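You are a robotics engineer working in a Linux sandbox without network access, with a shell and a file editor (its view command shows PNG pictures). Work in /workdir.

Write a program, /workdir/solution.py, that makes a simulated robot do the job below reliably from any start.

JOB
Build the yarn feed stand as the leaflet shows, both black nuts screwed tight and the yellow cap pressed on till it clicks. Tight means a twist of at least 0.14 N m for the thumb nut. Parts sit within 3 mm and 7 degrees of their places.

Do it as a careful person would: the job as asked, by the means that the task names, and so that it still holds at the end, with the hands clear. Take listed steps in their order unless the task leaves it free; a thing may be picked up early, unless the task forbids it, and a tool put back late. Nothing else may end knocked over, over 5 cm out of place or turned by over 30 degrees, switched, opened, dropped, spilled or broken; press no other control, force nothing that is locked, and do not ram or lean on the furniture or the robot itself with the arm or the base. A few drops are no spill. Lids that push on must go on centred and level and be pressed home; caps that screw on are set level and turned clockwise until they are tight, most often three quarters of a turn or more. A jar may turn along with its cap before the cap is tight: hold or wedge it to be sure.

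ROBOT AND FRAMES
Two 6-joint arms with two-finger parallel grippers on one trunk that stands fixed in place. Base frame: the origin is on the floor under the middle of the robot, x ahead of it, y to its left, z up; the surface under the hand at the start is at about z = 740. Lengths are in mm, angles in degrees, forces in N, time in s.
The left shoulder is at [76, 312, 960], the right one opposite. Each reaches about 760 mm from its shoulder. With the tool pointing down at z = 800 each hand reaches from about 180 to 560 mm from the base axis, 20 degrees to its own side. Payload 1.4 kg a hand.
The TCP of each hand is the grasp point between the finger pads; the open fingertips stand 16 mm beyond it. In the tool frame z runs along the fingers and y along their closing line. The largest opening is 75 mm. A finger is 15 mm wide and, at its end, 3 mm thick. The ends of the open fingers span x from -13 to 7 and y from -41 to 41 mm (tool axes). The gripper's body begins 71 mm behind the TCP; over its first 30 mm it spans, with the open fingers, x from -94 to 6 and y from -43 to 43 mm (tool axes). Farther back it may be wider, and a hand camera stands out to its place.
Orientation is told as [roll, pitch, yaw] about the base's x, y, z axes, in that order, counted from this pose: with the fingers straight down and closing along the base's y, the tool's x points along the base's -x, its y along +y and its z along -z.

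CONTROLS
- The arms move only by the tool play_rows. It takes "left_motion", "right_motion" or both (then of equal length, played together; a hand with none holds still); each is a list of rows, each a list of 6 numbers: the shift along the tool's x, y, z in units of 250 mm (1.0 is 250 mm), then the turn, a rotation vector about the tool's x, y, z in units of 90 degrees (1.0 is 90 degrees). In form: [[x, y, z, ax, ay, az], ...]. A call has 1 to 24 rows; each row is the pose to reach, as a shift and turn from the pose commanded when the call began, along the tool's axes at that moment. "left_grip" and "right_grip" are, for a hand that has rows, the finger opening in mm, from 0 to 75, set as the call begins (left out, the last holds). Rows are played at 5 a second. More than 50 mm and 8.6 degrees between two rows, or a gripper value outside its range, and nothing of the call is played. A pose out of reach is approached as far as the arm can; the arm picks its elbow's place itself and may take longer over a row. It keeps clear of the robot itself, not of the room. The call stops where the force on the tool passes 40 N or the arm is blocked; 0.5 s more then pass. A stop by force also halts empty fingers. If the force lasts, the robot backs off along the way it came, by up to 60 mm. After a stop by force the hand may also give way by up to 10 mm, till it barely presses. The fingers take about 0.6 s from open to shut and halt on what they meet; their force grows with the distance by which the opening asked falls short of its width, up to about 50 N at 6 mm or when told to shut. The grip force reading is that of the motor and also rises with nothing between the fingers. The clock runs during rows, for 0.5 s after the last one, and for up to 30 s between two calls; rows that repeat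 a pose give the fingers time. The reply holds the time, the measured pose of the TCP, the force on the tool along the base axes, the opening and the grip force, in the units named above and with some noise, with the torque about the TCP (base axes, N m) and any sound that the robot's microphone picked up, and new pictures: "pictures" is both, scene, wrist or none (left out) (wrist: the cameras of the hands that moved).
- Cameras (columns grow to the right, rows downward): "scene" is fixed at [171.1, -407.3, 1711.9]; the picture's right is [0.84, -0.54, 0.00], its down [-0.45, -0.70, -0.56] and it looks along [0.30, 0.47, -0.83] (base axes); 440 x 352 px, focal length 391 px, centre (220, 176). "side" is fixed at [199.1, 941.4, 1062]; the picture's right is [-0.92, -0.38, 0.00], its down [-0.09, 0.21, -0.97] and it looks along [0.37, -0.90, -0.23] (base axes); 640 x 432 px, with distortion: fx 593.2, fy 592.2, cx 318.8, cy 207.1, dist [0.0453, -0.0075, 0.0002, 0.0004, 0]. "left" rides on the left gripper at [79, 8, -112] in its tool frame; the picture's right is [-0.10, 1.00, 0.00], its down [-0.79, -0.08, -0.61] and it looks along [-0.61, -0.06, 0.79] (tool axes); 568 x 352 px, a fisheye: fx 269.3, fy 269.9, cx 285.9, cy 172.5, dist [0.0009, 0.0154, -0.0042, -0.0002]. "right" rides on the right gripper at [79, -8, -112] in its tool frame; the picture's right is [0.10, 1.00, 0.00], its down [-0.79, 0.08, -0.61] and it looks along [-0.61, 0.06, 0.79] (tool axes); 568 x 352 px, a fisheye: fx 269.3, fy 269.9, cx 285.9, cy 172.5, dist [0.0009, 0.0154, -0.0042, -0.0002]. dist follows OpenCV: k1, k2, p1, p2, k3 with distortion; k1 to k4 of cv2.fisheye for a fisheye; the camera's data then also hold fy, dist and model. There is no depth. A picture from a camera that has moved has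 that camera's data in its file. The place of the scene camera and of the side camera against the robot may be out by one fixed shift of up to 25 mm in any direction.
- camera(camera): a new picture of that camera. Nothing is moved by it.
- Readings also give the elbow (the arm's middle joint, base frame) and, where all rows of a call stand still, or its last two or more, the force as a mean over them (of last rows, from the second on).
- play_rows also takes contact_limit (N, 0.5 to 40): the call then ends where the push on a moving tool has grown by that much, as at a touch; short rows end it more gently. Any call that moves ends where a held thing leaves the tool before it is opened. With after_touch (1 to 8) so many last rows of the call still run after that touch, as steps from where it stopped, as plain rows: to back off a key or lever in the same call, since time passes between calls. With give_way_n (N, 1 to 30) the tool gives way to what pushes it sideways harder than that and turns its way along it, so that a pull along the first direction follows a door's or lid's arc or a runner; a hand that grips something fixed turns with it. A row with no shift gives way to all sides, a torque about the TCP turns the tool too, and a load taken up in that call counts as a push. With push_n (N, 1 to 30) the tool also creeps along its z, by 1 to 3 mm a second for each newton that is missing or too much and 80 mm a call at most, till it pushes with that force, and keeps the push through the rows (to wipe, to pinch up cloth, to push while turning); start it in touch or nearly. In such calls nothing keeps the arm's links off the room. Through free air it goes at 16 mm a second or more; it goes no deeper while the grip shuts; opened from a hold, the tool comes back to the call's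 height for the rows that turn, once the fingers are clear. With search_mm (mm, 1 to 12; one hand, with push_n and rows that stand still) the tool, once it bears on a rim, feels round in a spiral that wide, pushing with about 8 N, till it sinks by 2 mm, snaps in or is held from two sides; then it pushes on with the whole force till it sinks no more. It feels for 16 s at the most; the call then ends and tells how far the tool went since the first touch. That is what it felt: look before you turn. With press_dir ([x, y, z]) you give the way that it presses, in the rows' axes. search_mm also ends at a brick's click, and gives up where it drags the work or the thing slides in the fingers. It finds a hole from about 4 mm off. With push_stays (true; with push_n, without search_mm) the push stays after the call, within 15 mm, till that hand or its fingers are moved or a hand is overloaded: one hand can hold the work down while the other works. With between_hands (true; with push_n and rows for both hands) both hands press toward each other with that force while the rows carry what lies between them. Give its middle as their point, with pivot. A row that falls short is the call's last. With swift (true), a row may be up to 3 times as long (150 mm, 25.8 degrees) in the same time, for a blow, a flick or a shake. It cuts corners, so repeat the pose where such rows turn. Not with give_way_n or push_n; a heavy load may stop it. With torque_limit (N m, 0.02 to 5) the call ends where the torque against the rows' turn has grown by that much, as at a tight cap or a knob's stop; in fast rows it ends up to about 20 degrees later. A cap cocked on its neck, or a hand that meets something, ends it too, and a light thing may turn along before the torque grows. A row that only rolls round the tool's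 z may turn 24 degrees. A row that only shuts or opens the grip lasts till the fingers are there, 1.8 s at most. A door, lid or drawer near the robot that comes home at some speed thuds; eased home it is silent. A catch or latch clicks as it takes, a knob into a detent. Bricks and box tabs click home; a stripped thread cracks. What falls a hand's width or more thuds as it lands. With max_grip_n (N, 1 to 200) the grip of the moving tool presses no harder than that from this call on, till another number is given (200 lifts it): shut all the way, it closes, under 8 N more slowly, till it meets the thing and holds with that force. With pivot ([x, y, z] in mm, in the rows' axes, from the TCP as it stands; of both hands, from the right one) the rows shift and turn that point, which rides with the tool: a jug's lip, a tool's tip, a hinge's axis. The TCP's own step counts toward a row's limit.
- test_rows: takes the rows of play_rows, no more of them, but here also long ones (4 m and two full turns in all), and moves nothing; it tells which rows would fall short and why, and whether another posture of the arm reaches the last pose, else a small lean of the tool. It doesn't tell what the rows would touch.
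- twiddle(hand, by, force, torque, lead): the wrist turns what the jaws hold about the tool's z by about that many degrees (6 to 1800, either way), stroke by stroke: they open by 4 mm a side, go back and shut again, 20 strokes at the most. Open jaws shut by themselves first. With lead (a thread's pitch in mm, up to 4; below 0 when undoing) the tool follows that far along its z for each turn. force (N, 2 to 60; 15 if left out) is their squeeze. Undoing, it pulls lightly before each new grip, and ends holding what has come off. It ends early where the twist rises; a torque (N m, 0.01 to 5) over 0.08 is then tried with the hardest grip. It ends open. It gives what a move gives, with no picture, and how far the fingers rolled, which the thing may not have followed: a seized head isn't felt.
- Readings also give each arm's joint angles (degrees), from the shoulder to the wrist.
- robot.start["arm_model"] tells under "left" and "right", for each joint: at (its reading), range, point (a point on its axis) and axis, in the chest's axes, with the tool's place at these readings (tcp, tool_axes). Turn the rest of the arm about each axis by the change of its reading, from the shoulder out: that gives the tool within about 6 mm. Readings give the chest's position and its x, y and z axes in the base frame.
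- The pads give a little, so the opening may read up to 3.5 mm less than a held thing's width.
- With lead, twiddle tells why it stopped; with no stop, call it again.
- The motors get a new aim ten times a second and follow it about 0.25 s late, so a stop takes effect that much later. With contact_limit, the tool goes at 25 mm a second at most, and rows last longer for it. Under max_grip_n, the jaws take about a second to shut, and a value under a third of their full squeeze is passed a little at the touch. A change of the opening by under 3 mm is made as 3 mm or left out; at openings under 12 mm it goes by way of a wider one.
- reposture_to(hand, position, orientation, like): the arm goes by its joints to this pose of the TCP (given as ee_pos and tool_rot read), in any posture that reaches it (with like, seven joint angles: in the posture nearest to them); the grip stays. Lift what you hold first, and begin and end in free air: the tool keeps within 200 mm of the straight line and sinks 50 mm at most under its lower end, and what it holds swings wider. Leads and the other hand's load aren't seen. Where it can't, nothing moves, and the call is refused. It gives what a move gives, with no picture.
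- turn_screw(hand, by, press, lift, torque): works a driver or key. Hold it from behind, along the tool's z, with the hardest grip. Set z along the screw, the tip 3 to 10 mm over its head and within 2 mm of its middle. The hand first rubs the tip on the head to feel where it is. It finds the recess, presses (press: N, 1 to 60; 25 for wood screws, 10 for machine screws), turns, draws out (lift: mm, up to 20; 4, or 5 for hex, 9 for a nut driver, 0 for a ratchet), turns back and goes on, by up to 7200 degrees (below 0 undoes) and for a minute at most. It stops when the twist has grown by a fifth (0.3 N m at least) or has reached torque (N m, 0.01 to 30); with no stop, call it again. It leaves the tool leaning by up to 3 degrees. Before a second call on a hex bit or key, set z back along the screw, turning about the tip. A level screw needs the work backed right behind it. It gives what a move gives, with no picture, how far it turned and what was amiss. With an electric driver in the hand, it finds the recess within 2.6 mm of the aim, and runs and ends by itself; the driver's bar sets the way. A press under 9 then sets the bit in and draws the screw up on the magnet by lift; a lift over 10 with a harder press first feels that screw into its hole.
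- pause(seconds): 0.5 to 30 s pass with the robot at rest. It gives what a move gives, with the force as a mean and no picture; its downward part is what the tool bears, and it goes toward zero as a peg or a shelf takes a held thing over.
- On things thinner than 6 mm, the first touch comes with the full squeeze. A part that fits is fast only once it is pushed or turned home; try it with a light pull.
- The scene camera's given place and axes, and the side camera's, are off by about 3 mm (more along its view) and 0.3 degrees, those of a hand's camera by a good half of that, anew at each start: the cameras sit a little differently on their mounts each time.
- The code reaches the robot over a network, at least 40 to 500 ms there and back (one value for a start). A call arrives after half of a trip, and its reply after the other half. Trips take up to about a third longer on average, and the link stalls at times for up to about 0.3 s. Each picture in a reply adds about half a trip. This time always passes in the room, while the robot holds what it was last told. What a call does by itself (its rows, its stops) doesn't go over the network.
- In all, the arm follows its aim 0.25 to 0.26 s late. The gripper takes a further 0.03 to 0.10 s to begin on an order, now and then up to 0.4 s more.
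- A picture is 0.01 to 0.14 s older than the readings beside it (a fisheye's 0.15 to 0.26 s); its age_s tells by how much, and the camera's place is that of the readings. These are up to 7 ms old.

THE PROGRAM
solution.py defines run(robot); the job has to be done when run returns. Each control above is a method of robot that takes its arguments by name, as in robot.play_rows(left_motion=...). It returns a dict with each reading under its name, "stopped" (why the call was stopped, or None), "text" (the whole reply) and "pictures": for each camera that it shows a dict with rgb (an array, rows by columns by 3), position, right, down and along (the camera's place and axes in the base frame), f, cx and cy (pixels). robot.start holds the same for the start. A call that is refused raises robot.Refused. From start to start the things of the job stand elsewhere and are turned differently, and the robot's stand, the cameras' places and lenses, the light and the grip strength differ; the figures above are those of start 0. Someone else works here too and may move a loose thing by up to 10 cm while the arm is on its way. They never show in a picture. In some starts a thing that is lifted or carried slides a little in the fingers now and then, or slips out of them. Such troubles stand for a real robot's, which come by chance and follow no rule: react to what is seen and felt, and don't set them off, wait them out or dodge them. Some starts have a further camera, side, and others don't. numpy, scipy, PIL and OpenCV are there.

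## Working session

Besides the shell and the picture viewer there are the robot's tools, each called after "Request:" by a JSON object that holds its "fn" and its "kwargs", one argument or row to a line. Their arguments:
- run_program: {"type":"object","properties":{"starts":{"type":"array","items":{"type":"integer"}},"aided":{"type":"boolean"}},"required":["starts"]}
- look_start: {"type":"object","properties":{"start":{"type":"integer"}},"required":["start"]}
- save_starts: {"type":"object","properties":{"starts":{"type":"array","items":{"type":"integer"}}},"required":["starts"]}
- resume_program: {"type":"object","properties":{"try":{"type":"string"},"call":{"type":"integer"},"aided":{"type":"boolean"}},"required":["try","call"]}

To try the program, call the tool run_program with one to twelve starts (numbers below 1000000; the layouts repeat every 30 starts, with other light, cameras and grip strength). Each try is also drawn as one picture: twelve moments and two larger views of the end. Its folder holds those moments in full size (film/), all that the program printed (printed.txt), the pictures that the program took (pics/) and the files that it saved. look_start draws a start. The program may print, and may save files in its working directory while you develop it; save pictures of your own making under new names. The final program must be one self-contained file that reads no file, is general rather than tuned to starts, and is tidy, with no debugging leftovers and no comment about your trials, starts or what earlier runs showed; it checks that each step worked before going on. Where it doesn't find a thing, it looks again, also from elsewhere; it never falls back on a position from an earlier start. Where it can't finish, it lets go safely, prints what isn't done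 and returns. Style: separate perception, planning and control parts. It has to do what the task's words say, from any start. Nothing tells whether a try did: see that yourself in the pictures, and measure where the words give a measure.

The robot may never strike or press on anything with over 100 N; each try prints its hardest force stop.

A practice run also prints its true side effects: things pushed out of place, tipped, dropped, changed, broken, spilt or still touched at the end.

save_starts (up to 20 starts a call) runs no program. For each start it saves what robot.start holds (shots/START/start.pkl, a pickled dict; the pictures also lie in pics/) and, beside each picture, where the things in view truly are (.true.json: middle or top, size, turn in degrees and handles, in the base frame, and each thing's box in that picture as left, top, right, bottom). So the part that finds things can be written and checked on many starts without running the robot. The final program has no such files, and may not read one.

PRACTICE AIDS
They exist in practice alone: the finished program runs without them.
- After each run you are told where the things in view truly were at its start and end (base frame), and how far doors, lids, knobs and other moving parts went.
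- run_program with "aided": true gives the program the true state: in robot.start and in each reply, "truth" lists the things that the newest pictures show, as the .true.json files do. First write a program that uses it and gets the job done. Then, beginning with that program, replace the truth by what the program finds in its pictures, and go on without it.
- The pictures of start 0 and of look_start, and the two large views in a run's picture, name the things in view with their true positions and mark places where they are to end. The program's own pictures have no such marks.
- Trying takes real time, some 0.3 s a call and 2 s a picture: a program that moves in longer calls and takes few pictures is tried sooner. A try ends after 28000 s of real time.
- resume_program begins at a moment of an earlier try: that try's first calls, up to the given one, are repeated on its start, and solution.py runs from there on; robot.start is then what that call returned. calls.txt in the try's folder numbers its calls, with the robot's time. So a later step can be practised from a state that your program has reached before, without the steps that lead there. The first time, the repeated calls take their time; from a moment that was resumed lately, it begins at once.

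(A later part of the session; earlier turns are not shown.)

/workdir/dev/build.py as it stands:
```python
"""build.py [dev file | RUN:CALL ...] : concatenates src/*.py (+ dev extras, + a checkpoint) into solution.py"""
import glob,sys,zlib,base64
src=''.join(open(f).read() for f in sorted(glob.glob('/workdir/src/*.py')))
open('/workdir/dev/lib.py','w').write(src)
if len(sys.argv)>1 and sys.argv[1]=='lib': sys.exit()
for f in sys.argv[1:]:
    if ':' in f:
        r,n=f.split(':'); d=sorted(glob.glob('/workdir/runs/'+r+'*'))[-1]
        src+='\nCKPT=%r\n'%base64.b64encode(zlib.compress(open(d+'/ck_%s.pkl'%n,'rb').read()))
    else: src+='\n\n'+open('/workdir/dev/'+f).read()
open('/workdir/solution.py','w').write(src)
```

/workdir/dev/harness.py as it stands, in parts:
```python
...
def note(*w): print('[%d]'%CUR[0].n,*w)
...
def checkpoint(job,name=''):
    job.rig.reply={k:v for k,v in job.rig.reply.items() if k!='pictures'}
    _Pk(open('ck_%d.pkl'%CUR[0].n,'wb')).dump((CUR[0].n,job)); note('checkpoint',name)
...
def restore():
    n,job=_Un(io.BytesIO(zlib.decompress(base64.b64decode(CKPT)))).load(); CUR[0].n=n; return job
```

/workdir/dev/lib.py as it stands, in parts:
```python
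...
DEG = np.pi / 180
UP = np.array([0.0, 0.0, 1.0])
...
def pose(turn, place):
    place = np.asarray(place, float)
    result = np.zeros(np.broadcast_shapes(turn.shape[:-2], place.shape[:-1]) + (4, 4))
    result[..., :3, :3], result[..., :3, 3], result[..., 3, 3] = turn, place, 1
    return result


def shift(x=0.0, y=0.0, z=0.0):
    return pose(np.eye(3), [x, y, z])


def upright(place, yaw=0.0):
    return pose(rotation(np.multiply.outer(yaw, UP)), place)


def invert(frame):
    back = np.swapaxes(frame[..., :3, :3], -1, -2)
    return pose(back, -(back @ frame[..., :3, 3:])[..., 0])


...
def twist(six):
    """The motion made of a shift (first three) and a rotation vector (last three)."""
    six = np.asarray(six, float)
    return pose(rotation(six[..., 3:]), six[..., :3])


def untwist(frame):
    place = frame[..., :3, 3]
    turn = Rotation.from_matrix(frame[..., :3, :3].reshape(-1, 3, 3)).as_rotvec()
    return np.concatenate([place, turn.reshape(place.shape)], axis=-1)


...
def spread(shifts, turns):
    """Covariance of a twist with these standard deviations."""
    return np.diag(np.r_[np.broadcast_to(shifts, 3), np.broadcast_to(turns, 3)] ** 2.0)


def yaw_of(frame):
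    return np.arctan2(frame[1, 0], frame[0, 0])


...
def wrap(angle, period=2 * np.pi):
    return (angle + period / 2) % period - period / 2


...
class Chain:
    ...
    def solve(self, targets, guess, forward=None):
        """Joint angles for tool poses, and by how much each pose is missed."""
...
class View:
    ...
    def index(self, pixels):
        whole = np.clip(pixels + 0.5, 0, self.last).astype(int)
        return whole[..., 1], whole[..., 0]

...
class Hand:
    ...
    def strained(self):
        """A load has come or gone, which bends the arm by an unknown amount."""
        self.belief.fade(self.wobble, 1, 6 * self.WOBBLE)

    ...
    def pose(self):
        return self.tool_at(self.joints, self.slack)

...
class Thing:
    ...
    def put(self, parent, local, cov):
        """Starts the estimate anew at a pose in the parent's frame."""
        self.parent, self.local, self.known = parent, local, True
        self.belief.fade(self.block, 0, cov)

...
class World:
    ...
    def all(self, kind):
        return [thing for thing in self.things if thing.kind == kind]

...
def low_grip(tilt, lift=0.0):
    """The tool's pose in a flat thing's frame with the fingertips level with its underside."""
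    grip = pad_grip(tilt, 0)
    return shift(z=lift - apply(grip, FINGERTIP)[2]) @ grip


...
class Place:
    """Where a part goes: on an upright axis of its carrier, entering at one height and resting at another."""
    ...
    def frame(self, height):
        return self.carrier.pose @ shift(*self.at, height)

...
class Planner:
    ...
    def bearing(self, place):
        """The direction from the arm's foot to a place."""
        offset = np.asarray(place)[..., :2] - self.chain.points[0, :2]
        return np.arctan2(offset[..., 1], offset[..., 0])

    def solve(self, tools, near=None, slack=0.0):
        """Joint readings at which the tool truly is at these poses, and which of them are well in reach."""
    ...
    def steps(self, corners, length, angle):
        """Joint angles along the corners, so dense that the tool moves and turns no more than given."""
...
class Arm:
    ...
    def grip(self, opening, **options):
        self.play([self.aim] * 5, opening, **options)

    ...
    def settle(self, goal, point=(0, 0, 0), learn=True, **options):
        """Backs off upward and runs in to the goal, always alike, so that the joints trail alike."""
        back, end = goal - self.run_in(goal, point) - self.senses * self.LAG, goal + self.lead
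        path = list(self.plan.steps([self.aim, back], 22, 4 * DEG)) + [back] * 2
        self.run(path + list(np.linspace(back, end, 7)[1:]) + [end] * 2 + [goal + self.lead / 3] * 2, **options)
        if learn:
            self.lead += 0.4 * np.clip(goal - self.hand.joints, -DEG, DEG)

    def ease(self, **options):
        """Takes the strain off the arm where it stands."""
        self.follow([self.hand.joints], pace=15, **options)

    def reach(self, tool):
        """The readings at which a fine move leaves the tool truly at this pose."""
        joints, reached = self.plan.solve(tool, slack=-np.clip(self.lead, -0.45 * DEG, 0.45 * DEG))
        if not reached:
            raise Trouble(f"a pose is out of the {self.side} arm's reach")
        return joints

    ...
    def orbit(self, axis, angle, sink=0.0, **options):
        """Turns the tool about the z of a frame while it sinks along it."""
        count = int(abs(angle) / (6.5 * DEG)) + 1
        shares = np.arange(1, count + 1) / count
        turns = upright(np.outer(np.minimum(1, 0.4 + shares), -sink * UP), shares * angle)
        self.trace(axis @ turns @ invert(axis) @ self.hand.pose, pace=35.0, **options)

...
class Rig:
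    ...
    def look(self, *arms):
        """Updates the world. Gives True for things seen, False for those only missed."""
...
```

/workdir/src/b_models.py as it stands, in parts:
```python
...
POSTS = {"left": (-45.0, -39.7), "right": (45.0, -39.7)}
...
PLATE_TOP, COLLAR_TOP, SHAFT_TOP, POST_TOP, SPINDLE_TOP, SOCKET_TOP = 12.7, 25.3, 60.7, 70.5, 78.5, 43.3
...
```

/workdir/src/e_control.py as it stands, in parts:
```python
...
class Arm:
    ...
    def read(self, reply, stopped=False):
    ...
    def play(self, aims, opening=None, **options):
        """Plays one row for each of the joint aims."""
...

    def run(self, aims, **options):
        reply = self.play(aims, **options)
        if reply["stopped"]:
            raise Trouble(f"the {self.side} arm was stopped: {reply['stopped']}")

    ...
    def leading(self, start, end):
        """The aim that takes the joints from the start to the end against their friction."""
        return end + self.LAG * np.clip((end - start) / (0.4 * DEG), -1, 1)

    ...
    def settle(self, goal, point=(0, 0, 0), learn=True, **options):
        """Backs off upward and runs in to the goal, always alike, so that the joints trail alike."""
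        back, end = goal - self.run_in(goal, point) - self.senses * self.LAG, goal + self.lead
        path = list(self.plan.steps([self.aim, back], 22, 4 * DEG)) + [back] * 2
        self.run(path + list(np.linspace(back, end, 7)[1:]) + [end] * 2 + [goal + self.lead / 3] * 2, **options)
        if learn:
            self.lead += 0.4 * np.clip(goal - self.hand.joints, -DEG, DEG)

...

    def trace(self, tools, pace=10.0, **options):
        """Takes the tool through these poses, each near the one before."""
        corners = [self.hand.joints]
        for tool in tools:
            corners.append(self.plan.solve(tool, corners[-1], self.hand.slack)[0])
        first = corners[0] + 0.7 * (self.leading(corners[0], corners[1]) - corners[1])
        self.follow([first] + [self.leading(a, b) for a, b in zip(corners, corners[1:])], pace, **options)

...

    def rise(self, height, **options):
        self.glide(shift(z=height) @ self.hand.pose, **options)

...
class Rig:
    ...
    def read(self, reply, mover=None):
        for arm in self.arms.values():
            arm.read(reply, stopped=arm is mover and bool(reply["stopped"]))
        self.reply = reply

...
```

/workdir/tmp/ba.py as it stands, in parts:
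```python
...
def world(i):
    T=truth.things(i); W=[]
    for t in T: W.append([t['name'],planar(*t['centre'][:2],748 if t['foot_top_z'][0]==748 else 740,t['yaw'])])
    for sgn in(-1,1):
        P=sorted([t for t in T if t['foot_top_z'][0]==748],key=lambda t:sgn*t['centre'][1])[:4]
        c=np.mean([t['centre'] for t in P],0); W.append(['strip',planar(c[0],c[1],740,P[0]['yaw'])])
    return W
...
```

Request:
{"fn": "resume_program", "kwargs": {
  "try": "012_start1",
  "call": 151
}}

```text
start 1: the program ran to its end; ended at 570 s after 65 calls; force stops 0; side effects: none; picture: runs/014_start1/film.png
truly, at the start (base frame, mm): feed stand base middle [491.0, 25.0, 779.0], turned -92.0 degrees; tension disc middle [358.0, 319.0, 752.0], turned -79.0 degrees; wax ring middle [379.0, 211.0, 754.0], turned -79.0 degrees; brass weight middle [348.0, 373.0, 753.0], turned -79.0 degrees; cone seat middle [493.0, 231.0, 745.0], turned -91.0 degrees; yarn cone middle [620.0, -274.0, 785.0], turned -99.0 degrees; tension disc middle [408.0, -264.0, 752.0], turned -62.0 degrees; wax ring middle [357.0, -167.0, 754.0], turned -62.0 degrees; brass weight middle [434.0, -313.0, 753.0], turned -62.0 degrees; cone seat middle [613.0, -163.0, 745.0], turned -92.0 degrees; yarn cone middle [637.0, 242.0, 785.0], turned -100.0 degrees; square mast middle [712.0, -121.0, 837.0], turned -114.0 degrees; guide bar middle [574.0, 415.0, 747.0], turned -118.0 degrees; thumb nut middle [368.0, 265.0, 754.0], turned -79.0 degrees; thumb nut middle [383.0, -216.0, 754.0], turned -62.0 degrees; mast cap middle [530.0, -228.0, 748.0], turned -91.0 degrees
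truly, at the end (base frame, mm): feed stand base middle [491.0, 25.0, 779.0], turned -92.0 degrees; tension disc middle [452.0, 71.0, 770.0], turned -112.0 degrees; wax ring middle [452.0, 71.0, 781.0], turned -93.0 degrees; brass weight middle [452.0, 70.0, 792.0], turned -126.0 degrees; cone seat middle [493.0, 231.0, 745.0], turned -91.0 degrees; yarn cone middle [620.0, -274.0, 785.0], turned -99.0 degrees; tension disc middle [450.0, -19.0, 770.0], turned -34.0 degrees; wax ring middle [450.0, -19.0, 781.0], turned -57.0 degrees; brass weight middle [449.0, -20.0, 792.0], turned -34.0 degrees; cone seat middle [613.0, -163.0, 745.0], turned -92.0 degrees; yarn cone middle [637.0, 242.0, 785.0], turned -100.0 degrees; square mast middle [712.0, -121.0, 837.0], turned -114.0 degrees; guide bar middle [574.0, 415.0, 747.0], turned -118.0 degrees; thumb nut middle [452.0, 71.0, 812.0], turned -129.0 degrees; thumb nut middle [381.0, -216.0, 754.0], turned -62.0 degrees; mast cap middle [530.0, -228.0, 748.0], turned -91.0 degrees
 0.18] T [ 0.    0.   -0.04] lag [ 0.03  0.38 -0.26 -0.21  0.26  0.1 ] 38.0
[188] shut hand [-0.11 -0.91 66.81] yaw 50 nut [-0.14  0.06 66.59] F [-0.13  0.23  0.4 ] T [-0.04  0.01  0.01] lag [ 0.06  0.37 -0.19 -0.6  -0.03  0.22] 25.0
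[189] turned hand [-1.42 -0.07 65.96] yaw -50 nut [-0.14  0.06 66.59] F [-4.02  2.37  2.42] T [0.06 0.01 0.08] lag [-0.14  1.75 -0.55  0.29 -0.82 -0.99] 25.2
[192] open True hand [-1.    0.2  65.48] yaw -50 nut [-0.2   0.16 66.38] F [-0.73  0.28  0.02] T [-0.02  0.01  0.  ] lag [-0.01  0.06 -0.04  0.02  0.09  0.08] 38.2
[195] back True hand [ 0.66 -0.22 66.31] yaw 50 nut [-0.23  0.09 66.31] F [-0.7   0.97 -0.02] T [-0.02  0.06  0.  ] lag [ 0.19  0.48 -0.42 -0.13  0.39  0.07] 38.2
[196] shut hand [-0.11 -0.68 66.3 ] yaw 50 nut [-0.23  0.09 66.31] F [-1.25  1.22  0.17] T [-0.11 -0.05 -0.04] lag [ 0.14  0.47 -0.42 -0.31  0.11 -0.03] 24.7
[197] turned hand [-1.06  0.05 65.68] yaw -49 nut [-0.23  0.09 66.31] F [-3.69  1.91  2.29] T [0.   0.1  0.07] lag [-0.14  1.77 -0.56  0.23 -0.98 -0.91] 24.7
[200] open True hand [-0.52  0.26 65.29] yaw -50 nut [-0.22  0.13 66.05] F [-0.36 -0.27  0.35] T [0.05 0.   0.03] lag [-0.06  0.15 -0.21  0.16  0.04  0.11] 37.7
[203] back True hand [ 1.   -0.33 66.32] yaw 50 nut [-0.21  0.08 65.98] F [-0.28  0.28 -0.04] T [ 0.01  0.04 -0.07] lag [ 0.06  0.31  0.01 -0.6   0.09  0.14] 37.7
[204] shut hand [-0.12 -0.64 65.76] yaw 50 nut [-0.21  0.08 65.98] F [-0.5   0.62  0.44] T [-0.06 -0.01  0.02] lag [ 0.06  0.23  0.04 -0.75 -0.09  0.18] 25.2
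[205] turned hand [-0.76 -0.33 65.77] yaw -50 nut [-0.21  0.08 65.98] F [-3.69  2.01  3.09] T [0.   0.04 0.08] lag [-0.26  1.83 -0.55  0.21 -1.25 -1.22] 25.2
[208] open True hand [-0.77  0.17 65.09] yaw -50 nut [-0.25  0.17 65.8 ] F [ 0.61 -0.16  0.17] T [ 0.02 -0.02 -0.01] lag [-0.1   0.04 -0.05  0.06 -0.05  0.08] 38.2
[211] back True hand [ 1.42 -0.41 65.39] yaw 50 nut [-0.28  0.12 65.76] F [-0.83  0.82  0.2 ] T [ 0.    0.06 -0.02] lag [ 0.06  0.43 -0.39 -0.11  0.25  0.13] 38.2
[212] shut hand [ 0.24 -1.01 65.33] yaw 50 nut [-0.28  0.12 65.76] F [-1.25  1.18  0.07] T [-0.06 -0.02 -0.03] lag [ 0.05  0.37 -0.29 -0.42  0.02  0.23] 25.2
[213] turned hand [-0.89 -0.24 64.74] yaw -50 nut [-0.28  0.12 65.76] F [-3.79  1.88  2.1 ] T [0.04 0.07 0.05] lag [-0.25  1.76 -0.53  0.28 -1.1  -0.92] 25.2
[216] open True hand [-0.79  0.22 64.01] yaw -50 nut [-0.34  0.15 65.43] F [-0.13 -0.51  0.03] T [ 0.01 -0.04  0.03] lag [-0.06  0.13 -0.18  0.19  0.02  0.01] 38.2
[216] checkpoint
```

```bash
cd /workdir; head -20 runs/014_start1/printed.txt; ls runs/014_start1/pics | tail -8; ls runs/014_start1
```

```text
[155] [-0.66 -0.11 11.11] [-1.2  1.5  0.5]
[155] engaged hand [-0.43 -0.69 66.9 ] yaw 50 nut [-0.66 -0.11 68.01] F [-1.2  1.5  0.5] T [-0.11  0.01 -0.02] lag [ 0.11  0.47 -0.18 -0.54 -0.31  0.09] 24.7
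[156] turned hand [-1.17  0.19 66.43] yaw -49 nut [-0.56  0.33 67.55] F [-2.84  2.06  2.26] T [0.03 0.27 0.11] lag [-0.03  1.96 -0.9   0.63 -0.46 -1.28] 25.0
[157] look hand [-0.62  0.23 66.13] yaw -49 nut [-0.03  0.34 67.34] F [-3.55  1.94  2.3 ] T [0.01 0.19 0.03] lag [-0.04  1.92 -0.83  0.54 -0.42 -1.09] 25.0
[157] checkpoint 
[160] open True hand [-0.47  0.12 66.  ] yaw -49 nut [-0.12  0.17 67.47] F [0.15 0.   0.08] T [ 0.    0.03 -0.01] lag [-0.02  0.03 -0.   -0.02 -0.   -0.02] 38.0
[163] back True hand [ 1.05 -0.29 67.78] yaw 50 nut [-0.15  0.09 67.42] F [-1.6   0.97 -0.28] T [0.02 0.02 0.02] lag [ 0.11  0.55 -0.53 -0.03  0.22  0.01] 38.0
[164] shut hand [-0.39 -0.38 68.05] yaw 50 nut [-0.15  0.09 67.42] F [-2.67  1.96  0.25] T [-0.07 -0.04 -0.04] lag [ 0.15  0.51 -0.4  -0.32  0.05  0.09] 25.0
[165] turned hand [-1.25 -0.19 67.45] yaw -50 nut [-0.15  0.09 67.42] F [-3.97  2.27  2.27] T [-0.08  0.01  0.08] lag [-0.1   1.76 -0.51  0.1  -0.91 -0.94] 25.0
[168] open True hand [-0.86  0.09 66.93] yaw -50 nut [-0.18  0.08 67.17] F [-0.14  0.14  0.11] T [-0.02  0.    0.  ] lag [-0.03  0.07 -0.08  0.03  0.1   0.16] 38.0
[171] back True hand [ 0.22 -0.24 66.77] yaw 50 nut [-0.22  0.02 67.13] F [-0.43  0.63  0.55] T [-0.04  0.07 -0.04] lag [ 0.26  0.31 -0.21 -0.32  0.38  0.36] 38.0
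[172] shut hand [ 0.01 -0.51 66.72] yaw 50 nut [-0.22  0.02 67.13] F [-0.81  1.15  0.58] T [-0.05  0.    0.  ] lag [ 0.22  0.22 -0.05 -0.56  0.25  0.28] 25.2
[173] turned hand [-0.9   0.11 66.25] yaw -50 nut [-0.22  0.02 67.13] F [-3.75  1.84  3.01] T [0.04 0.08 0.09] lag [-0.14  1.85 -0.68  0.33 -1.11 -0.87] 25.2
[176] open True hand [-0.4   0.33 65.63] yaw -50 nut [-0.21  0.11 66.84] F [ 0.27  0.16 -0.08] T [ 0.05  0.01 -0.03] lag [-0.1   0.08 -0.09  0.07 -0.05  0.09] 38.2
[179] back True hand [ 2.02 -0.79 67.91] yaw 50 nut [-0.21  0.05 66.82] F [-0.63  0.54  0.12] T [ 0.    0.04 -0.04] lag [-0.    0.69 -0.59 -0.06  0.26  0.18] 38.2
[180] shut hand [ 0.4  -1.67 67.97] yaw 50 nut [-0.21  0.05 66.82] F [-1.77  1.33  0.13] T [-0.07 -0.02  0.03] lag [-0.01  0.66 -0.5  -0.45 -0.03  0.27] 25.0
[181] turned hand [-1.99 -0.28 67.17] yaw -50 nut [-0.21  0.05 66.82] F [-3.55  1.86  2.24] T [-0.04  0.12  0.06] lag [-0.2   2.   -1.05  0.91 -0.86 -1.12] 25.0
[184] open True hand [-1.76  0.02 66.67] yaw -50 nut [-0.08  0.17 66.67] F [ 0.1   0.17 -0.15] T [-0.02 -0.03 -0.01] lag [-0.06  0.01  0.04 -0.06  0.01  0.04] 38.0
[187] back True hand [ 1.96 -0.26 66.66] yaw 50 nut [-0.14  0.06 66.59] F [0.03 0.15 0.18] T [ 0.    0.   -0.04] lag [ 0.03  0.38 -0.26 -0.21  0.26  0.1 ] 38.0
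[188] shut hand [-0.11 -0.91 66.81] yaw 50 nut [-0.14  0.06 66.59] F [-0.13  0.23  0.4 ] T [-0.04  0.01  0.01] lag [ 0.06  0.37 -0.19 -0.6  -0.03  0.22] 25.0
257_left.json
257_left.png
257_right.json
257_right.png
263_left.json
263_left.png
263_right.json
263_right.png
calls.txt
ck_157.pkl
ck_216.pkl
film
film.png
log.pkl
pics
printed.txt
solution.py
```

```bash
cd /workdir && ls -l --time-style=full-iso runs/014_start1/pics/*left.png | awk '{print $7,$9}' | sed -n '1p;$p'; ls -l --time-style=full-iso runs/014_start1/*.pkl | awk '{print $7,$9}'
cat > dev/exp11.py <<'E'
def experiment(robot):
    t0=time.time()
    j=restore(); arm=j.arms['left']; hand=arm.hand; nut=[t for t in j.world.all('thumb nut') if t.parent is j.base][0]
    place=Place(j.base,POSTS['left'],POST_TOP,56.9); grip=low_grip(20*DEG,2.5)
    axis=place.frame(0); b=arm.plan.bearing(axis[:3,3])-yaw_of(axis)
    def st(tag):
        loc=invert(place.frame(0))@hand.pose@invert(grip)
        note(tag,'hand',loc[:3,3].round(1),round((yaw_of(loc)-b)/DEG),'z %.2f'%(invert(place.frame(0))@nut.pose)[2,3],'F',arm.force.round(1),'Tz',arm.torque[2],'lag6 %.2f'%((arm.aim-hand.joints)[5]/DEG),hand.opening,j.rig.reply['left_grasp_force'])
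    z=(invert(place.frame(0))@nut.pose)[2,3]; R=75*DEG
    grips=[8,12,16,20,28,36,50]; force=8; tight=False
    for k in range(40):
        loc=invert(place.frame(0))@hand.pose@invert(grip)
        arm.orbit(place.frame(0),R-wrap(yaw_of(loc)-b),-6,opening=38)
        arm.settle(arm.reach(place.frame(z)@upright([0,0,0],b+R)@grip))
        if tight:
            if not grips: break
            force=grips.pop(0)
        arm.grip(0,max_grip_n=force)
        arm.orbit(place.frame(0),-(30*DEG if tight else 2*R),1); st('turned %d'%force)
        z-=0 if tight else 2*R/(2*np.pi)
        hot=arm.torque[2]>0.19 and not tight
        if tight: arm.ease()
        arm.grip(38)
        if k%5==4 or hot or tight:
            hand.strained(); nut.put(j.base,shift(*place.at,z),spread((.3,.3,1.5),(DEG,DEG,0)))
            seen=j.rig.look(*j.arms.values()); st('open %s'%seen.get(nut)); z=(invert(place.frame(0))@nut.pose)[2,3]
            if not tight: checkpoint(j)
        tight=tight or hot
    note('real',time.time()-t0)
E
python3 dev/build.py harness.py exp11.py 014:216
```

```text
00:00:00.000000000 runs/014_start1/pics/191_left.png
00:00:00.000000000 runs/014_start1/pics/263_left.png
05:54:16.385425089 runs/014_start1/ck_157.pkl
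05:59:35.711860652 runs/014_start1/ck_216.pkl
05:59:35.719389055 runs/014_start1/log.pkl
```

Request:
{"fn": "resume_program", "kwargs": {
  "try": "014_start1",
  "call": 216
}}

```text
start 1: the program ran to its end; ended at 818 s after 76 calls; force stops 0; side effects: none; picture: runs/015_start1/film.png
truly, at the start (base frame, mm): feed stand base middle [491.0, 25.0, 779.0], turned -92.0 degrees; tension disc middle [358.0, 319.0, 752.0], turned -79.0 degrees; wax ring middle [379.0, 211.0, 754.0], turned -79.0 degrees; brass weight middle [348.0, 373.0, 753.0], turned -79.0 degrees; cone seat middle [493.0, 231.0, 745.0], turned -91.0 degrees; yarn cone middle [620.0, -274.0, 785.0], turned -99.0 degrees; tension disc middle [408.0, -264.0, 752.0], turned -62.0 degrees; wax ring middle [357.0, -167.0, 754.0], turned -62.0 degrees; brass weight middle [434.0, -313.0, 753.0], turned -62.0 degrees; cone seat middle [613.0, -163.0, 745.0], turned -92.0 degrees; yarn cone middle [637.0, 242.0, 785.0], turned -100.0 degrees; square mast middle [712.0, -121.0, 837.0], turned -114.0 degrees; guide bar middle [574.0, 415.0, 747.0], turned -118.0 degrees; thumb nut middle [368.0, 265.0, 754.0], turned -79.0 degrees; thumb nut middle [383.0, -216.0, 754.0], turned -62.0 degrees; mast cap middle [530.0, -228.0, 748.0], turned -91.0 degrees
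truly, at the end (base frame, mm): feed stand base middle [491.0, 25.0, 779.0], turned -92.0 degrees; tension disc middle [452.0, 71.0, 770.0], turned -112.0 degrees; wax ring middle [452.0, 71.0, 781.0], turned -93.0 degrees; brass weight middle [452.0, 70.0, 792.0], turned -126.0 degrees; cone seat middle [493.0, 231.0, 745.0], turned -91.0 degrees; yarn cone middle [620.0, -274.0, 785.0], turned -99.0 degrees; tension disc middle [450.0, -19.0, 770.0], turned -34.0 degrees; wax ring middle [450.0, -19.0, 781.0], turned -57.0 degrees; brass weight middle [449.0, -20.0, 792.0], turned -34.0 degrees; cone seat middle [613.0, -163.0, 745.0], turned -92.0 degrees; yarn cone middle [637.0, 242.0, 785.0], turned -100.0 degrees; square mast middle [712.0, -121.0, 837.0], turned -114.0 degrees; guide bar middle [574.0, 415.0, 747.0], turned -118.0 degrees; thumb nut middle [452.0, 71.0, 808.0], turned -40.0 degrees; thumb nut middle [381.0, -216.0, 754.0], turned -62.0 degrees; mast cap middle [530.0, -228.0, 748.0], turned -91.0 degrees
[221] turned 8 hand [-1.   0.2 64.1] -75 z 65.43 F [-4.1  2.2  0.4] Tz 0.06 lag6 -0.72 25.2 7.5
[228] turned 8 hand [-0.5  0.  65. ] -75 z 65.43 F [-4.6  2.1  0.9] Tz 0.08 lag6 -0.82 25.2 10.3
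[235] turned 8 hand [-1.5  0.2 62.4] -75 z 65.43 F [-4.7  1.7  0.5] Tz 0.03 lag6 -0.75 25.2 7.1
[242] turned 8 hand [-0.3 -0.1 63.8] -75 z 65.43 F [-4.8  2.1  0.5] Tz 0.04 lag6 -0.84 25.2 6.5
[249] turned 8 hand [-2.   0.4 62.2] -75 z 65.43 F [-4.4  1.7  0.8] Tz 0.09 lag6 -0.78 25.2 7.3
[251] open True hand [-1.5 -1.  59.5] -75 z 63.29 F [-3.5  1.1 -0.1] Tz 0.03 lag6 -0.57 38.2 0.0
[251] checkpoint 
[257] turned 8 hand [-1.1  0.1 63.2] -75 z 63.29 F [-4.5  2.1  0.3] Tz 0.06 lag6 -0.63 25.2 7.3
[264] turned 8 hand [-1.4  0.3 62.5] -75 z 63.29 F [-3.9  1.7  0.1] Tz 0.1 lag6 -0.96 25.2 7.5
[271] turned 8 hand [-2.   0.3 62.2] -75 z 63.29 F [-4.1  2.   0.1] Tz 0.08 lag6 -0.98 25.5 7.3
[278] turned 8 hand [-1.5  0.4 61.5] -75 z 63.29 F [-4.4  1.8  0.4] Tz 0.12 lag6 -0.81 25.0 6.2
[285] turned 8 hand [-1.8  0.7 61.1] -74 z 63.29 F [-4.   2.1  0.9] Tz 0.13 lag6 -1.19 25.2 8.0
[287] open True hand [-1.3 -2.  58. ] -75 z 61.66 F [-4.4  1.8 -0.1] Tz 0.01 lag6 -0.44 38.2 0.0
[287] checkpoint 
   [call 292 stopped: stopped in row 24 (left hand): the held thing left the tool; the commanded pose is now the measured one]
Traceback (most recent call last):
  File "solution.py", line 1447, in run
    try: experiment(robot)
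         ~~~~~~~~~~^^^^^^^
  File "solution.py", line 1495, in experiment
    arm.orbit(place.frame(0),-(30*DEG if tight else 2*R),1); st('turned %d'%force)
    ~~~~~~~~~^^^^^^^^^^^^^^^^^^^^^^^^^^^^^^^^^^^^^^^^^^^^^^
  File "solution.py", line 1243, in orbit
    self.trace(axis @ turns @ invert(axis) @ self.hand.pose, pace=35.0, **options)
    ~~~~~~~~~~^^^^^^^^^^^^^^^^^^^^^^^^^^^^^^^^^^^^^^^^^^^^^^^^^^^^^^^^^^^^^^^^^^^^
  File "solution.py", line 1230, in trace
    self.follow([first] + [self.leading(a, b) for a, b in zip(corners, corners[1:])], pace, **options)
    ~~~~~~~~~~~^^^^^^^^^^^^^^^^^^^^^^^^^^^^^^^^^^^^^^^^^^^^^^^^^^^^^^^^^^^^^^^^^^^^^^^^^^^^^^^^^^^^^^^
  File "solution.py", line 1185, in follow
    self.run(path + path[-1:] * rest, **options)
    ~~~~~~~~^^^^^^^^^^^^^^^^^^^^^^^^^^^^^^^^^^^^
  File "solution.py", line 1180, in run
    raise Trouble(f"the {self.side} arm was stopped: {reply['stopped']}")
<run_path>.Trouble: the left arm was stopped: stopped in row 24 (left hand): the held thing left the tool; the commanded pose is now the measured one
```

```bash
cd /workdir; cat runs/015*/printed.txt; head -3 runs/015*/calls.txt; tail -1 runs/015*/calls.txt
```

```text
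[221] turned 8 hand [-1.   0.2 64.1] -75 z 65.43 F [-4.1  2.2  0.4] Tz 0.06 lag6 -0.72 25.2 7.5
[228] turned 8 hand [-0.5  0.  65. ] -75 z 65.43 F [-4.6  2.1  0.9] Tz 0.08 lag6 -0.82 25.2 10.3
[235] turned 8 hand [-1.5  0.2 62.4] -75 z 65.43 F [-4.7  1.7  0.5] Tz 0.03 lag6 -0.75 25.2 7.1
[242] turned 8 hand [-0.3 -0.1 63.8] -75 z 65.43 F [-4.8  2.1  0.5] Tz 0.04 lag6 -0.84 25.2 6.5
[249] turned 8 hand [-2.   0.4 62.2] -75 z 65.43 F [-4.4  1.7  0.8] Tz 0.09 lag6 -0.78 25.2 7.3
[251] open True hand [-1.5 -1.  59.5] -75 z 63.29 F [-3.5  1.1 -0.1] Tz 0.03 lag6 -0.57 38.2 0.0
[251] checkpoint 
[257] turned 8 hand [-1.1  0.1 63.2] -75 z 63.29 F [-4.5  2.1  0.3] Tz 0.06 lag6 -0.63 25.2 7.3
[264] turned 8 hand [-1.4  0.3 62.5] -75 z 63.29 F [-3.9  1.7  0.1] Tz 0.1 lag6 -0.96 25.2 7.5
[271] turned 8 hand [-2.   0.3 62.2] -75 z 63.29 F [-4.1  2.   0.1] Tz 0.08 lag6 -0.98 25.5 7.3
[278] turned 8 hand [-1.5  0.4 61.5] -75 z 63.29 F [-4.4  1.8  0.4] Tz 0.12 lag6 -0.81 25.0 6.2
[285] turned 8 hand [-1.8  0.7 61.1] -74 z 63.29 F [-4.   2.1  0.9] Tz 0.13 lag6 -1.19 25.2 8.0
[287] open True hand [-1.3 -2.  58. ] -75 z 61.66 F [-4.4  1.8 -0.1] Tz 0.01 lag6 -0.44 38.2 0.0
[287] checkpoint 
   [call 292 stopped: stopped in row 24 (left hand): the held thing left the tool; the commanded pose is now the measured one]
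Traceback (most recent call last):
  File "solution.py", line 1447, in run
    try: experiment(robot)
         ~~~~~~~~~~^^^^^^^
  File "solution.py", line 1495, in experiment
    arm.orbit(place.frame(0),-(30*DEG if tight else 2*R),1); st('turned %d'%force)
    ~~~~~~~~~^^^^^^^^^^^^^^^^^^^^^^^^^^^^^^^^^^^^^^^^^^^^^^
  File "solution.py", line 1243, in orbit
    self.trace(axis @ turns @ invert(axis) @ self.hand.pose, pace=35.0, **options)
    ~~~~~~~~~~^^^^^^^^^^^^^^^^^^^^^^^^^^^^^^^^^^^^^^^^^^^^^^^^^^^^^^^^^^^^^^^^^^^^
  File "solution.py", line 1230, in trace
    self.follow([first] + [self.leading(a, b) for a, b in zip(corners, corners[1:])], pace, **options)
    ~~~~~~~~~~~^^^^^^^^^^^^^^^^^^^^^^^^^^^^^^^^^^^^^^^^^^^^^^^^^^^^^^^^^^^^^^^^^^^^^^^^^^^^^^^^^^^^^^^
  File "solution.py", line 1185, in follow
    self.run(path + path[-1:] * rest, **options)
    ~~~~~~~~^^^^^^^^^^^^^^^^^^^^^^^^^^^^^^^^^^^^
  File "solution.py", line 1180, in run
    raise Trouble(f"the {self.side} arm was stopped: {reply['stopped']}")
<run_path>.Trouble: the left arm was stopped: stopped in row 24 (left hand): the held thing left the tool; the commanded pose is now the measured one

1 2.1 s play_rows
2 4.5 s play_rows
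3 6.3 s play_rows
292 817.9 s play_rows
```

```bash
cd /workdir && python3 - <<'E'
p='src/e_control.py'; s=open(p).read()
old=s[s.index('    def trace('):s.index('    def rise(')]
new='''    def trace(self, tools, rest=2, **options):
        """Plays one row for each of these poses of the tool."""
        joints = [self.hand.joints]
        for tool in tools:
            joints.append(self.plan.solve(tool, joints[-1], self.hand.slack)[0])
        aims = [self.leading(joints[max(0, i - 2)], joints[i]) for i in range(1, len(joints))]
        first = joints[0] + 0.7 * (aims[min(1, len(aims) - 1)] - joints[min(2, len(aims))])
        path = list(self.plan.steps([self.aim, first], 25, 7 * DEG)) + aims
        return self.play(path + path[-1:] * rest, **options)

    def glide(self, tool, pace=10.0, **options):
        """Takes the tool along a straight line to a nearby pose."""
        way = untwist(invert(self.hand.pose) @ tool)
        count = int(max(np.linalg.norm(way[:3]) / pace, np.linalg.norm(way[3:]) / (4 * DEG))) + 1
        self.check(self.trace(self.hand.pose @ twist(np.outer(np.arange(1, count + 1) / count, way)), **options))

    def orbit(self, axis, angle, sink=0.0, step=14 * DEG, **options):
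        """Turns the tool about the z of a frame while it sinks along it."""
        count = int(abs(angle) / step) + 2
        shares = np.linspace(-0.5, 0.5, count + 1)[1:]
        shares = 0.5 + 0.6 * shares + 0.2 * np.sin(np.pi * shares)
        turns = upright(np.outer(np.minimum(1, 0.4 + shares), -sink * UP), shares * angle)
        return self.trace(axis @ turns @ invert(axis) @ self.hand.pose, swift=True, **options)

'''
s=s.replace(old,new)
s=s.replace('''    def run(self, aims, **options):
        reply = self.play(aims, **options)
        if reply''','''    def check(self, reply):
        if reply''')
s=s.replace("self.run(path + path[-1:] * rest, **options)","self.check(self.play(path + path[-1:] * rest, **options))")
s=s.replace("        self.run(path + list(np.linspace(back, end, 7)[1:]) + [end] * 2 + [goal + self.lead / 3] * 2, **options)","        path += list(np.linspace(back, end, 7)[1:]) + [end] * 2 + [goal + self.lead / 3] * 2\n        self.check(self.play(path, **options))")
open(p,'w').write(s)
E
cat > dev/exp11.py <<'E'
def experiment(robot):
    t0=time.time()
    j=restore(); arm=j.arms['left']; hand=arm.hand; nut=[t for t in j.world.all('thumb nut') if t.parent is j.base][0]
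    place=Place(j.base,POSTS['left'],POST_TOP,56.9); grip=low_grip(20*DEG,2.5)
    axis=place.frame(0); b=arm.plan.bearing(axis[:3,3])-yaw_of(axis)
    def st(tag):
        loc=invert(place.frame(0))@hand.pose@invert(grip)
        note(tag,'hand',loc[:3,3].round(1),round((yaw_of(loc)-b)/DEG,1),'F',arm.force.round(1),'Tz',arm.torque[2],'lag6 %.2f'%((arm.aim-hand.joints)[5]/DEG),hand.opening,j.rig.reply['left_grasp_force'],j.rig.reply['time_s'])
    def truth(full=False):
        r=j.rig.reply['truth']; r=r['things'] if isinstance(r,dict) else r
        for t in r:
            if t['name']=='thumb nut' and t['centre'][2]>790: note('      TRUE',t if full else (t['centre'],t['yaw']))
    z=(invert(place.frame(0))@nut.pose)[2,3]; R=75*DEG
    def back(to):
        loc=invert(place.frame(0))@hand.pose@invert(grip)
        arm.orbit(place.frame(0),to-wrap(yaw_of(loc)-b),loc[2,3]-z,20*DEG,opening=38,pictures='wrist'); st('back'); truth(k==0)
        loc=invert(place.frame(0))@hand.pose@invert(grip)
        if np.linalg.norm(loc[:3,3]-z*UP)>2.5: arm.settle(arm.reach(place.frame(z)@upright([0,0,0],b+to)@grip)); st('settled')
    for k in range(7):
        back(R)
        arm.grip(0,max_grip_n=12)
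        r=arm.orbit(place.frame(0),-2*R,1,torque_limit=0.12); st('turned')
        z=max(61.7,z-0.41)
        arm.grip(38)
        if r['stopped']: break
    for force in [8,12,16,22,30,50]:
        back(20*DEG); arm.grip(0,max_grip_n=force); st('shut %d'%force)
        ideal=hand.pose
        for i in range(1,6):
            a=place.frame(0); tool=a@upright([0,0,0],-i*3*DEG)@invert(a)@ideal
            if i==1: q0=hand.joints
            q=arm.plan.solve(tool,q0,hand.slack)[0]
            arm.play([arm.leading(q0,q)]*3); st('   step')
        arm.ease(); arm.grip(38)
    back(0)
    note('real',time.time()-t0)
E
python3 dev/build.py harness.py exp11.py 015:251
```

```text
(no output)
```

Request:
{"fn": "resume_program", "kwargs": {
  "try": "015_start1",
  "call": 251,
  "aided": true
}}

```text
start 1: the program ran to its end; ended at 898 s after 92 calls; force stops 0; side effects: none; picture: runs/016_start1/film.png
truly, at the start (base frame, mm): feed stand base middle [491.0, 25.0, 779.0], turned -92.0 degrees; tension disc middle [358.0, 319.0, 752.0], turned -79.0 degrees; wax ring middle [379.0, 211.0, 754.0], turned -79.0 degrees; brass weight middle [348.0, 373.0, 753.0], turned -79.0 degrees; cone seat middle [493.0, 231.0, 745.0], turned -91.0 degrees; yarn cone middle [620.0, -274.0, 785.0], turned -99.0 degrees; tension disc middle [408.0, -264.0, 752.0], turned -62.0 degrees; wax ring middle [357.0, -167.0, 754.0], turned -62.0 degrees; brass weight middle [434.0, -313.0, 753.0], turned -62.0 degrees; cone seat middle [613.0, -163.0, 745.0], turned -92.0 degrees; yarn cone middle [637.0, 242.0, 785.0], turned -100.0 degrees; square mast middle [712.0, -121.0, 837.0], turned -114.0 degrees; guide bar middle [574.0, 415.0, 747.0], turned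 -118.0 degrees; thumb nut middle [368.0, 265.0, 754.0], turned -79.0 degrees; thumb nut middle [383.0, -216.0, 754.0], turned -62.0 degrees; mast cap middle [530.0, -228.0, 748.0], turned -91.0 degrees
truly, at the end (base frame, mm): feed stand base middle [491.0, 25.0, 779.0], turned -92.0 degrees; tension disc middle [452.0, 71.0, 770.0], turned -112.0 degrees; wax ring middle [452.0, 71.0, 781.0], turned -93.0 degrees; brass weight middle [452.0, 70.0, 792.0], turned -126.0 degrees; cone seat middle [493.0, 231.0, 745.0], turned -91.0 degrees; yarn cone middle [620.0, -274.0, 785.0], turned -99.0 degrees; tension disc middle [450.0, -19.0, 770.0], turned -34.0 degrees; wax ring middle [450.0, -19.0, 781.0], turned -57.0 degrees; brass weight middle [449.0, -20.0, 792.0], turned -34.0 degrees; cone seat middle [613.0, -163.0, 745.0], turned -92.0 degrees; yarn cone middle [637.0, 242.0, 785.0], turned -100.0 degrees; square mast middle [712.0, -121.0, 837.0], turned -114.0 degrees; guide bar middle [574.0, 415.0, 747.0], turned -118.0 degrees; thumb nut middle [452.0, 71.0, 808.0], turned -52.0 degrees; thumb nut middle [381.0, -216.0, 754.0], turned -62.0 degrees; mast cap middle [530.0, -228.0, 748.0], turned -91.0 degrees
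-0.06 lag6 0.63 38.0 0.1 839.6
[313]       TRUE ([452.0, 71.0, 808.0], -52.0)
[314] settled hand [-0.2 -0.8 61.9] 19.9 F [-0.6  1.5 -0.3] Tz 0.02 lag6 0.25 38.0 0.1 843.5
[315] shut 22 hand [-0.7 -0.7 61.9] 20.0 F [-1.   1.   0.2] Tz 0.01 lag6 0.22 25.2 17.6 846.1
[316]    step hand [-0.9 -0.5 61.6] 17.8 F [ 2.4 -1.4  1.7] Tz 0.19 lag6 -1.23 25.0 17.7 847.5
[317]    step hand [-0.9  0.1 61.5] 14.9 F [ 3.  -2.5  0.1] Tz 0.23 lag6 -1.43 25.0 16.9 849.0
[318]    step hand [-1.4  0.  61.6] 11.9 F [ 3.2 -3.  -0.4] Tz 0.18 lag6 -1.35 24.7 16.8 851.0
[319]    step hand [-1.2  0.3 61.6] 9.4 F [ 2.7 -2.4 -1.3] Tz 0.26 lag6 -1.78 24.7 17.5 852.9
[320]    step hand [-0.7  0.5 61.7] 6.8 F [ 3.2 -2.2  0.1] Tz 0.29 lag6 -2.25 24.7 17.4 854.2
[323] back hand [-6.4  0.2 60.7] 20.3 F [-3.3  2.6  0.2] Tz -0.05 lag6 0.72 37.7 0.2 859.9
[323]       TRUE ([452.0, 71.0, 808.0], -52.0)
[324] settled hand [ 1.2 -0.5 61.6] 19.9 F [-2.9  2.3  0.1] Tz -0.04 lag6 0.20 37.7 0.1 863.6
[325] shut 30 hand [-0.5  0.2 62. ] 19.9 F [-2.6  1.7  0.1] Tz 0.0 lag6 0.35 25.0 26.8 866.0
[326]    step hand [-0.9  0.3 61.8] 18.3 F [ 1.6 -1.4  1.6] Tz 0.25 lag6 -1.81 25.0 26.5 867.3
[327]    step hand [-0.7  1.1 61.9] 15.0 F [ 3.  -2.7  0.6] Tz 0.22 lag6 -1.60 25.0 26.4 868.7
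[328]    step hand [-0.2  0.4 62. ] 12.4 F [ 2.8 -2.8  0.1] Tz 0.28 lag6 -2.03 24.7 26.1 870.1
[329]    step hand [-0.2  1.  61.9] 9.2 F [ 2.8 -3.1 -0.3] Tz 0.31 lag6 -1.82 24.7 28.1 872.0
[330]    step hand [-0.3  1.5 61.9] 7.0 F [ 2.2 -2.9 -1. ] Tz 0.38 lag6 -2.59 24.7 29.3 873.4
[333] back hand [-6.1  1.6 59.9] 20.3 F [-3.9  2.7  0.2] Tz -0.06 lag6 0.68 37.7 0.0 878.8
[333]       TRUE ([452.0, 71.0, 808.0], -52.0)
[334] settled hand [-0.4 -1.2 61.2] 20.0 F [-1.4  0.2  0. ] Tz 0.0 lag6 0.16 37.7 0.1 882.8
[335] shut 50 hand [-0.8 -1.  61.2] 20.1 F [-1.3  1.4  0.5] Tz 0.01 lag6 0.20 24.7 47.4 885.0
[336]    step hand [-1.2 -1.  60.9] 19.5 F [ 1.8 -1.5  1.4] Tz 0.45 lag6 -2.85 24.7 47.1 886.4
[337]    step hand [-1.4 -0.2 61.1] 16.2 F [ 2.8 -2.7  1.4] Tz 0.37 lag6 -2.54 24.7 46.7 887.8
[338]    step hand [-0.9  0.1 61.1] 13.1 F [ 2.9 -2.3  0.6] Tz 0.34 lag6 -2.47 24.7 46.2 889.2
[339]    step hand [-1.1  0.6 60.9] 10.2 F [ 3.3 -3.1 -0.3] Tz 0.35 lag6 -2.57 24.4 45.1 890.6
[340]    step hand [-0.6  0.8 61. ] 7.9 F [ 3.  -2.8  0.2] Tz 0.52 lag6 -3.29 24.4 45.2 892.0
[343] back hand [-1.6  1.  60.9] 0.1 F [ 1.3 -1.  -0.3] Tz 0.05 lag6 -0.62 38.5 0.0 897.3
[343]       TRUE ([452.0, 71.0, 808.0], -52.0)
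[343] real 411.9149715900421
```

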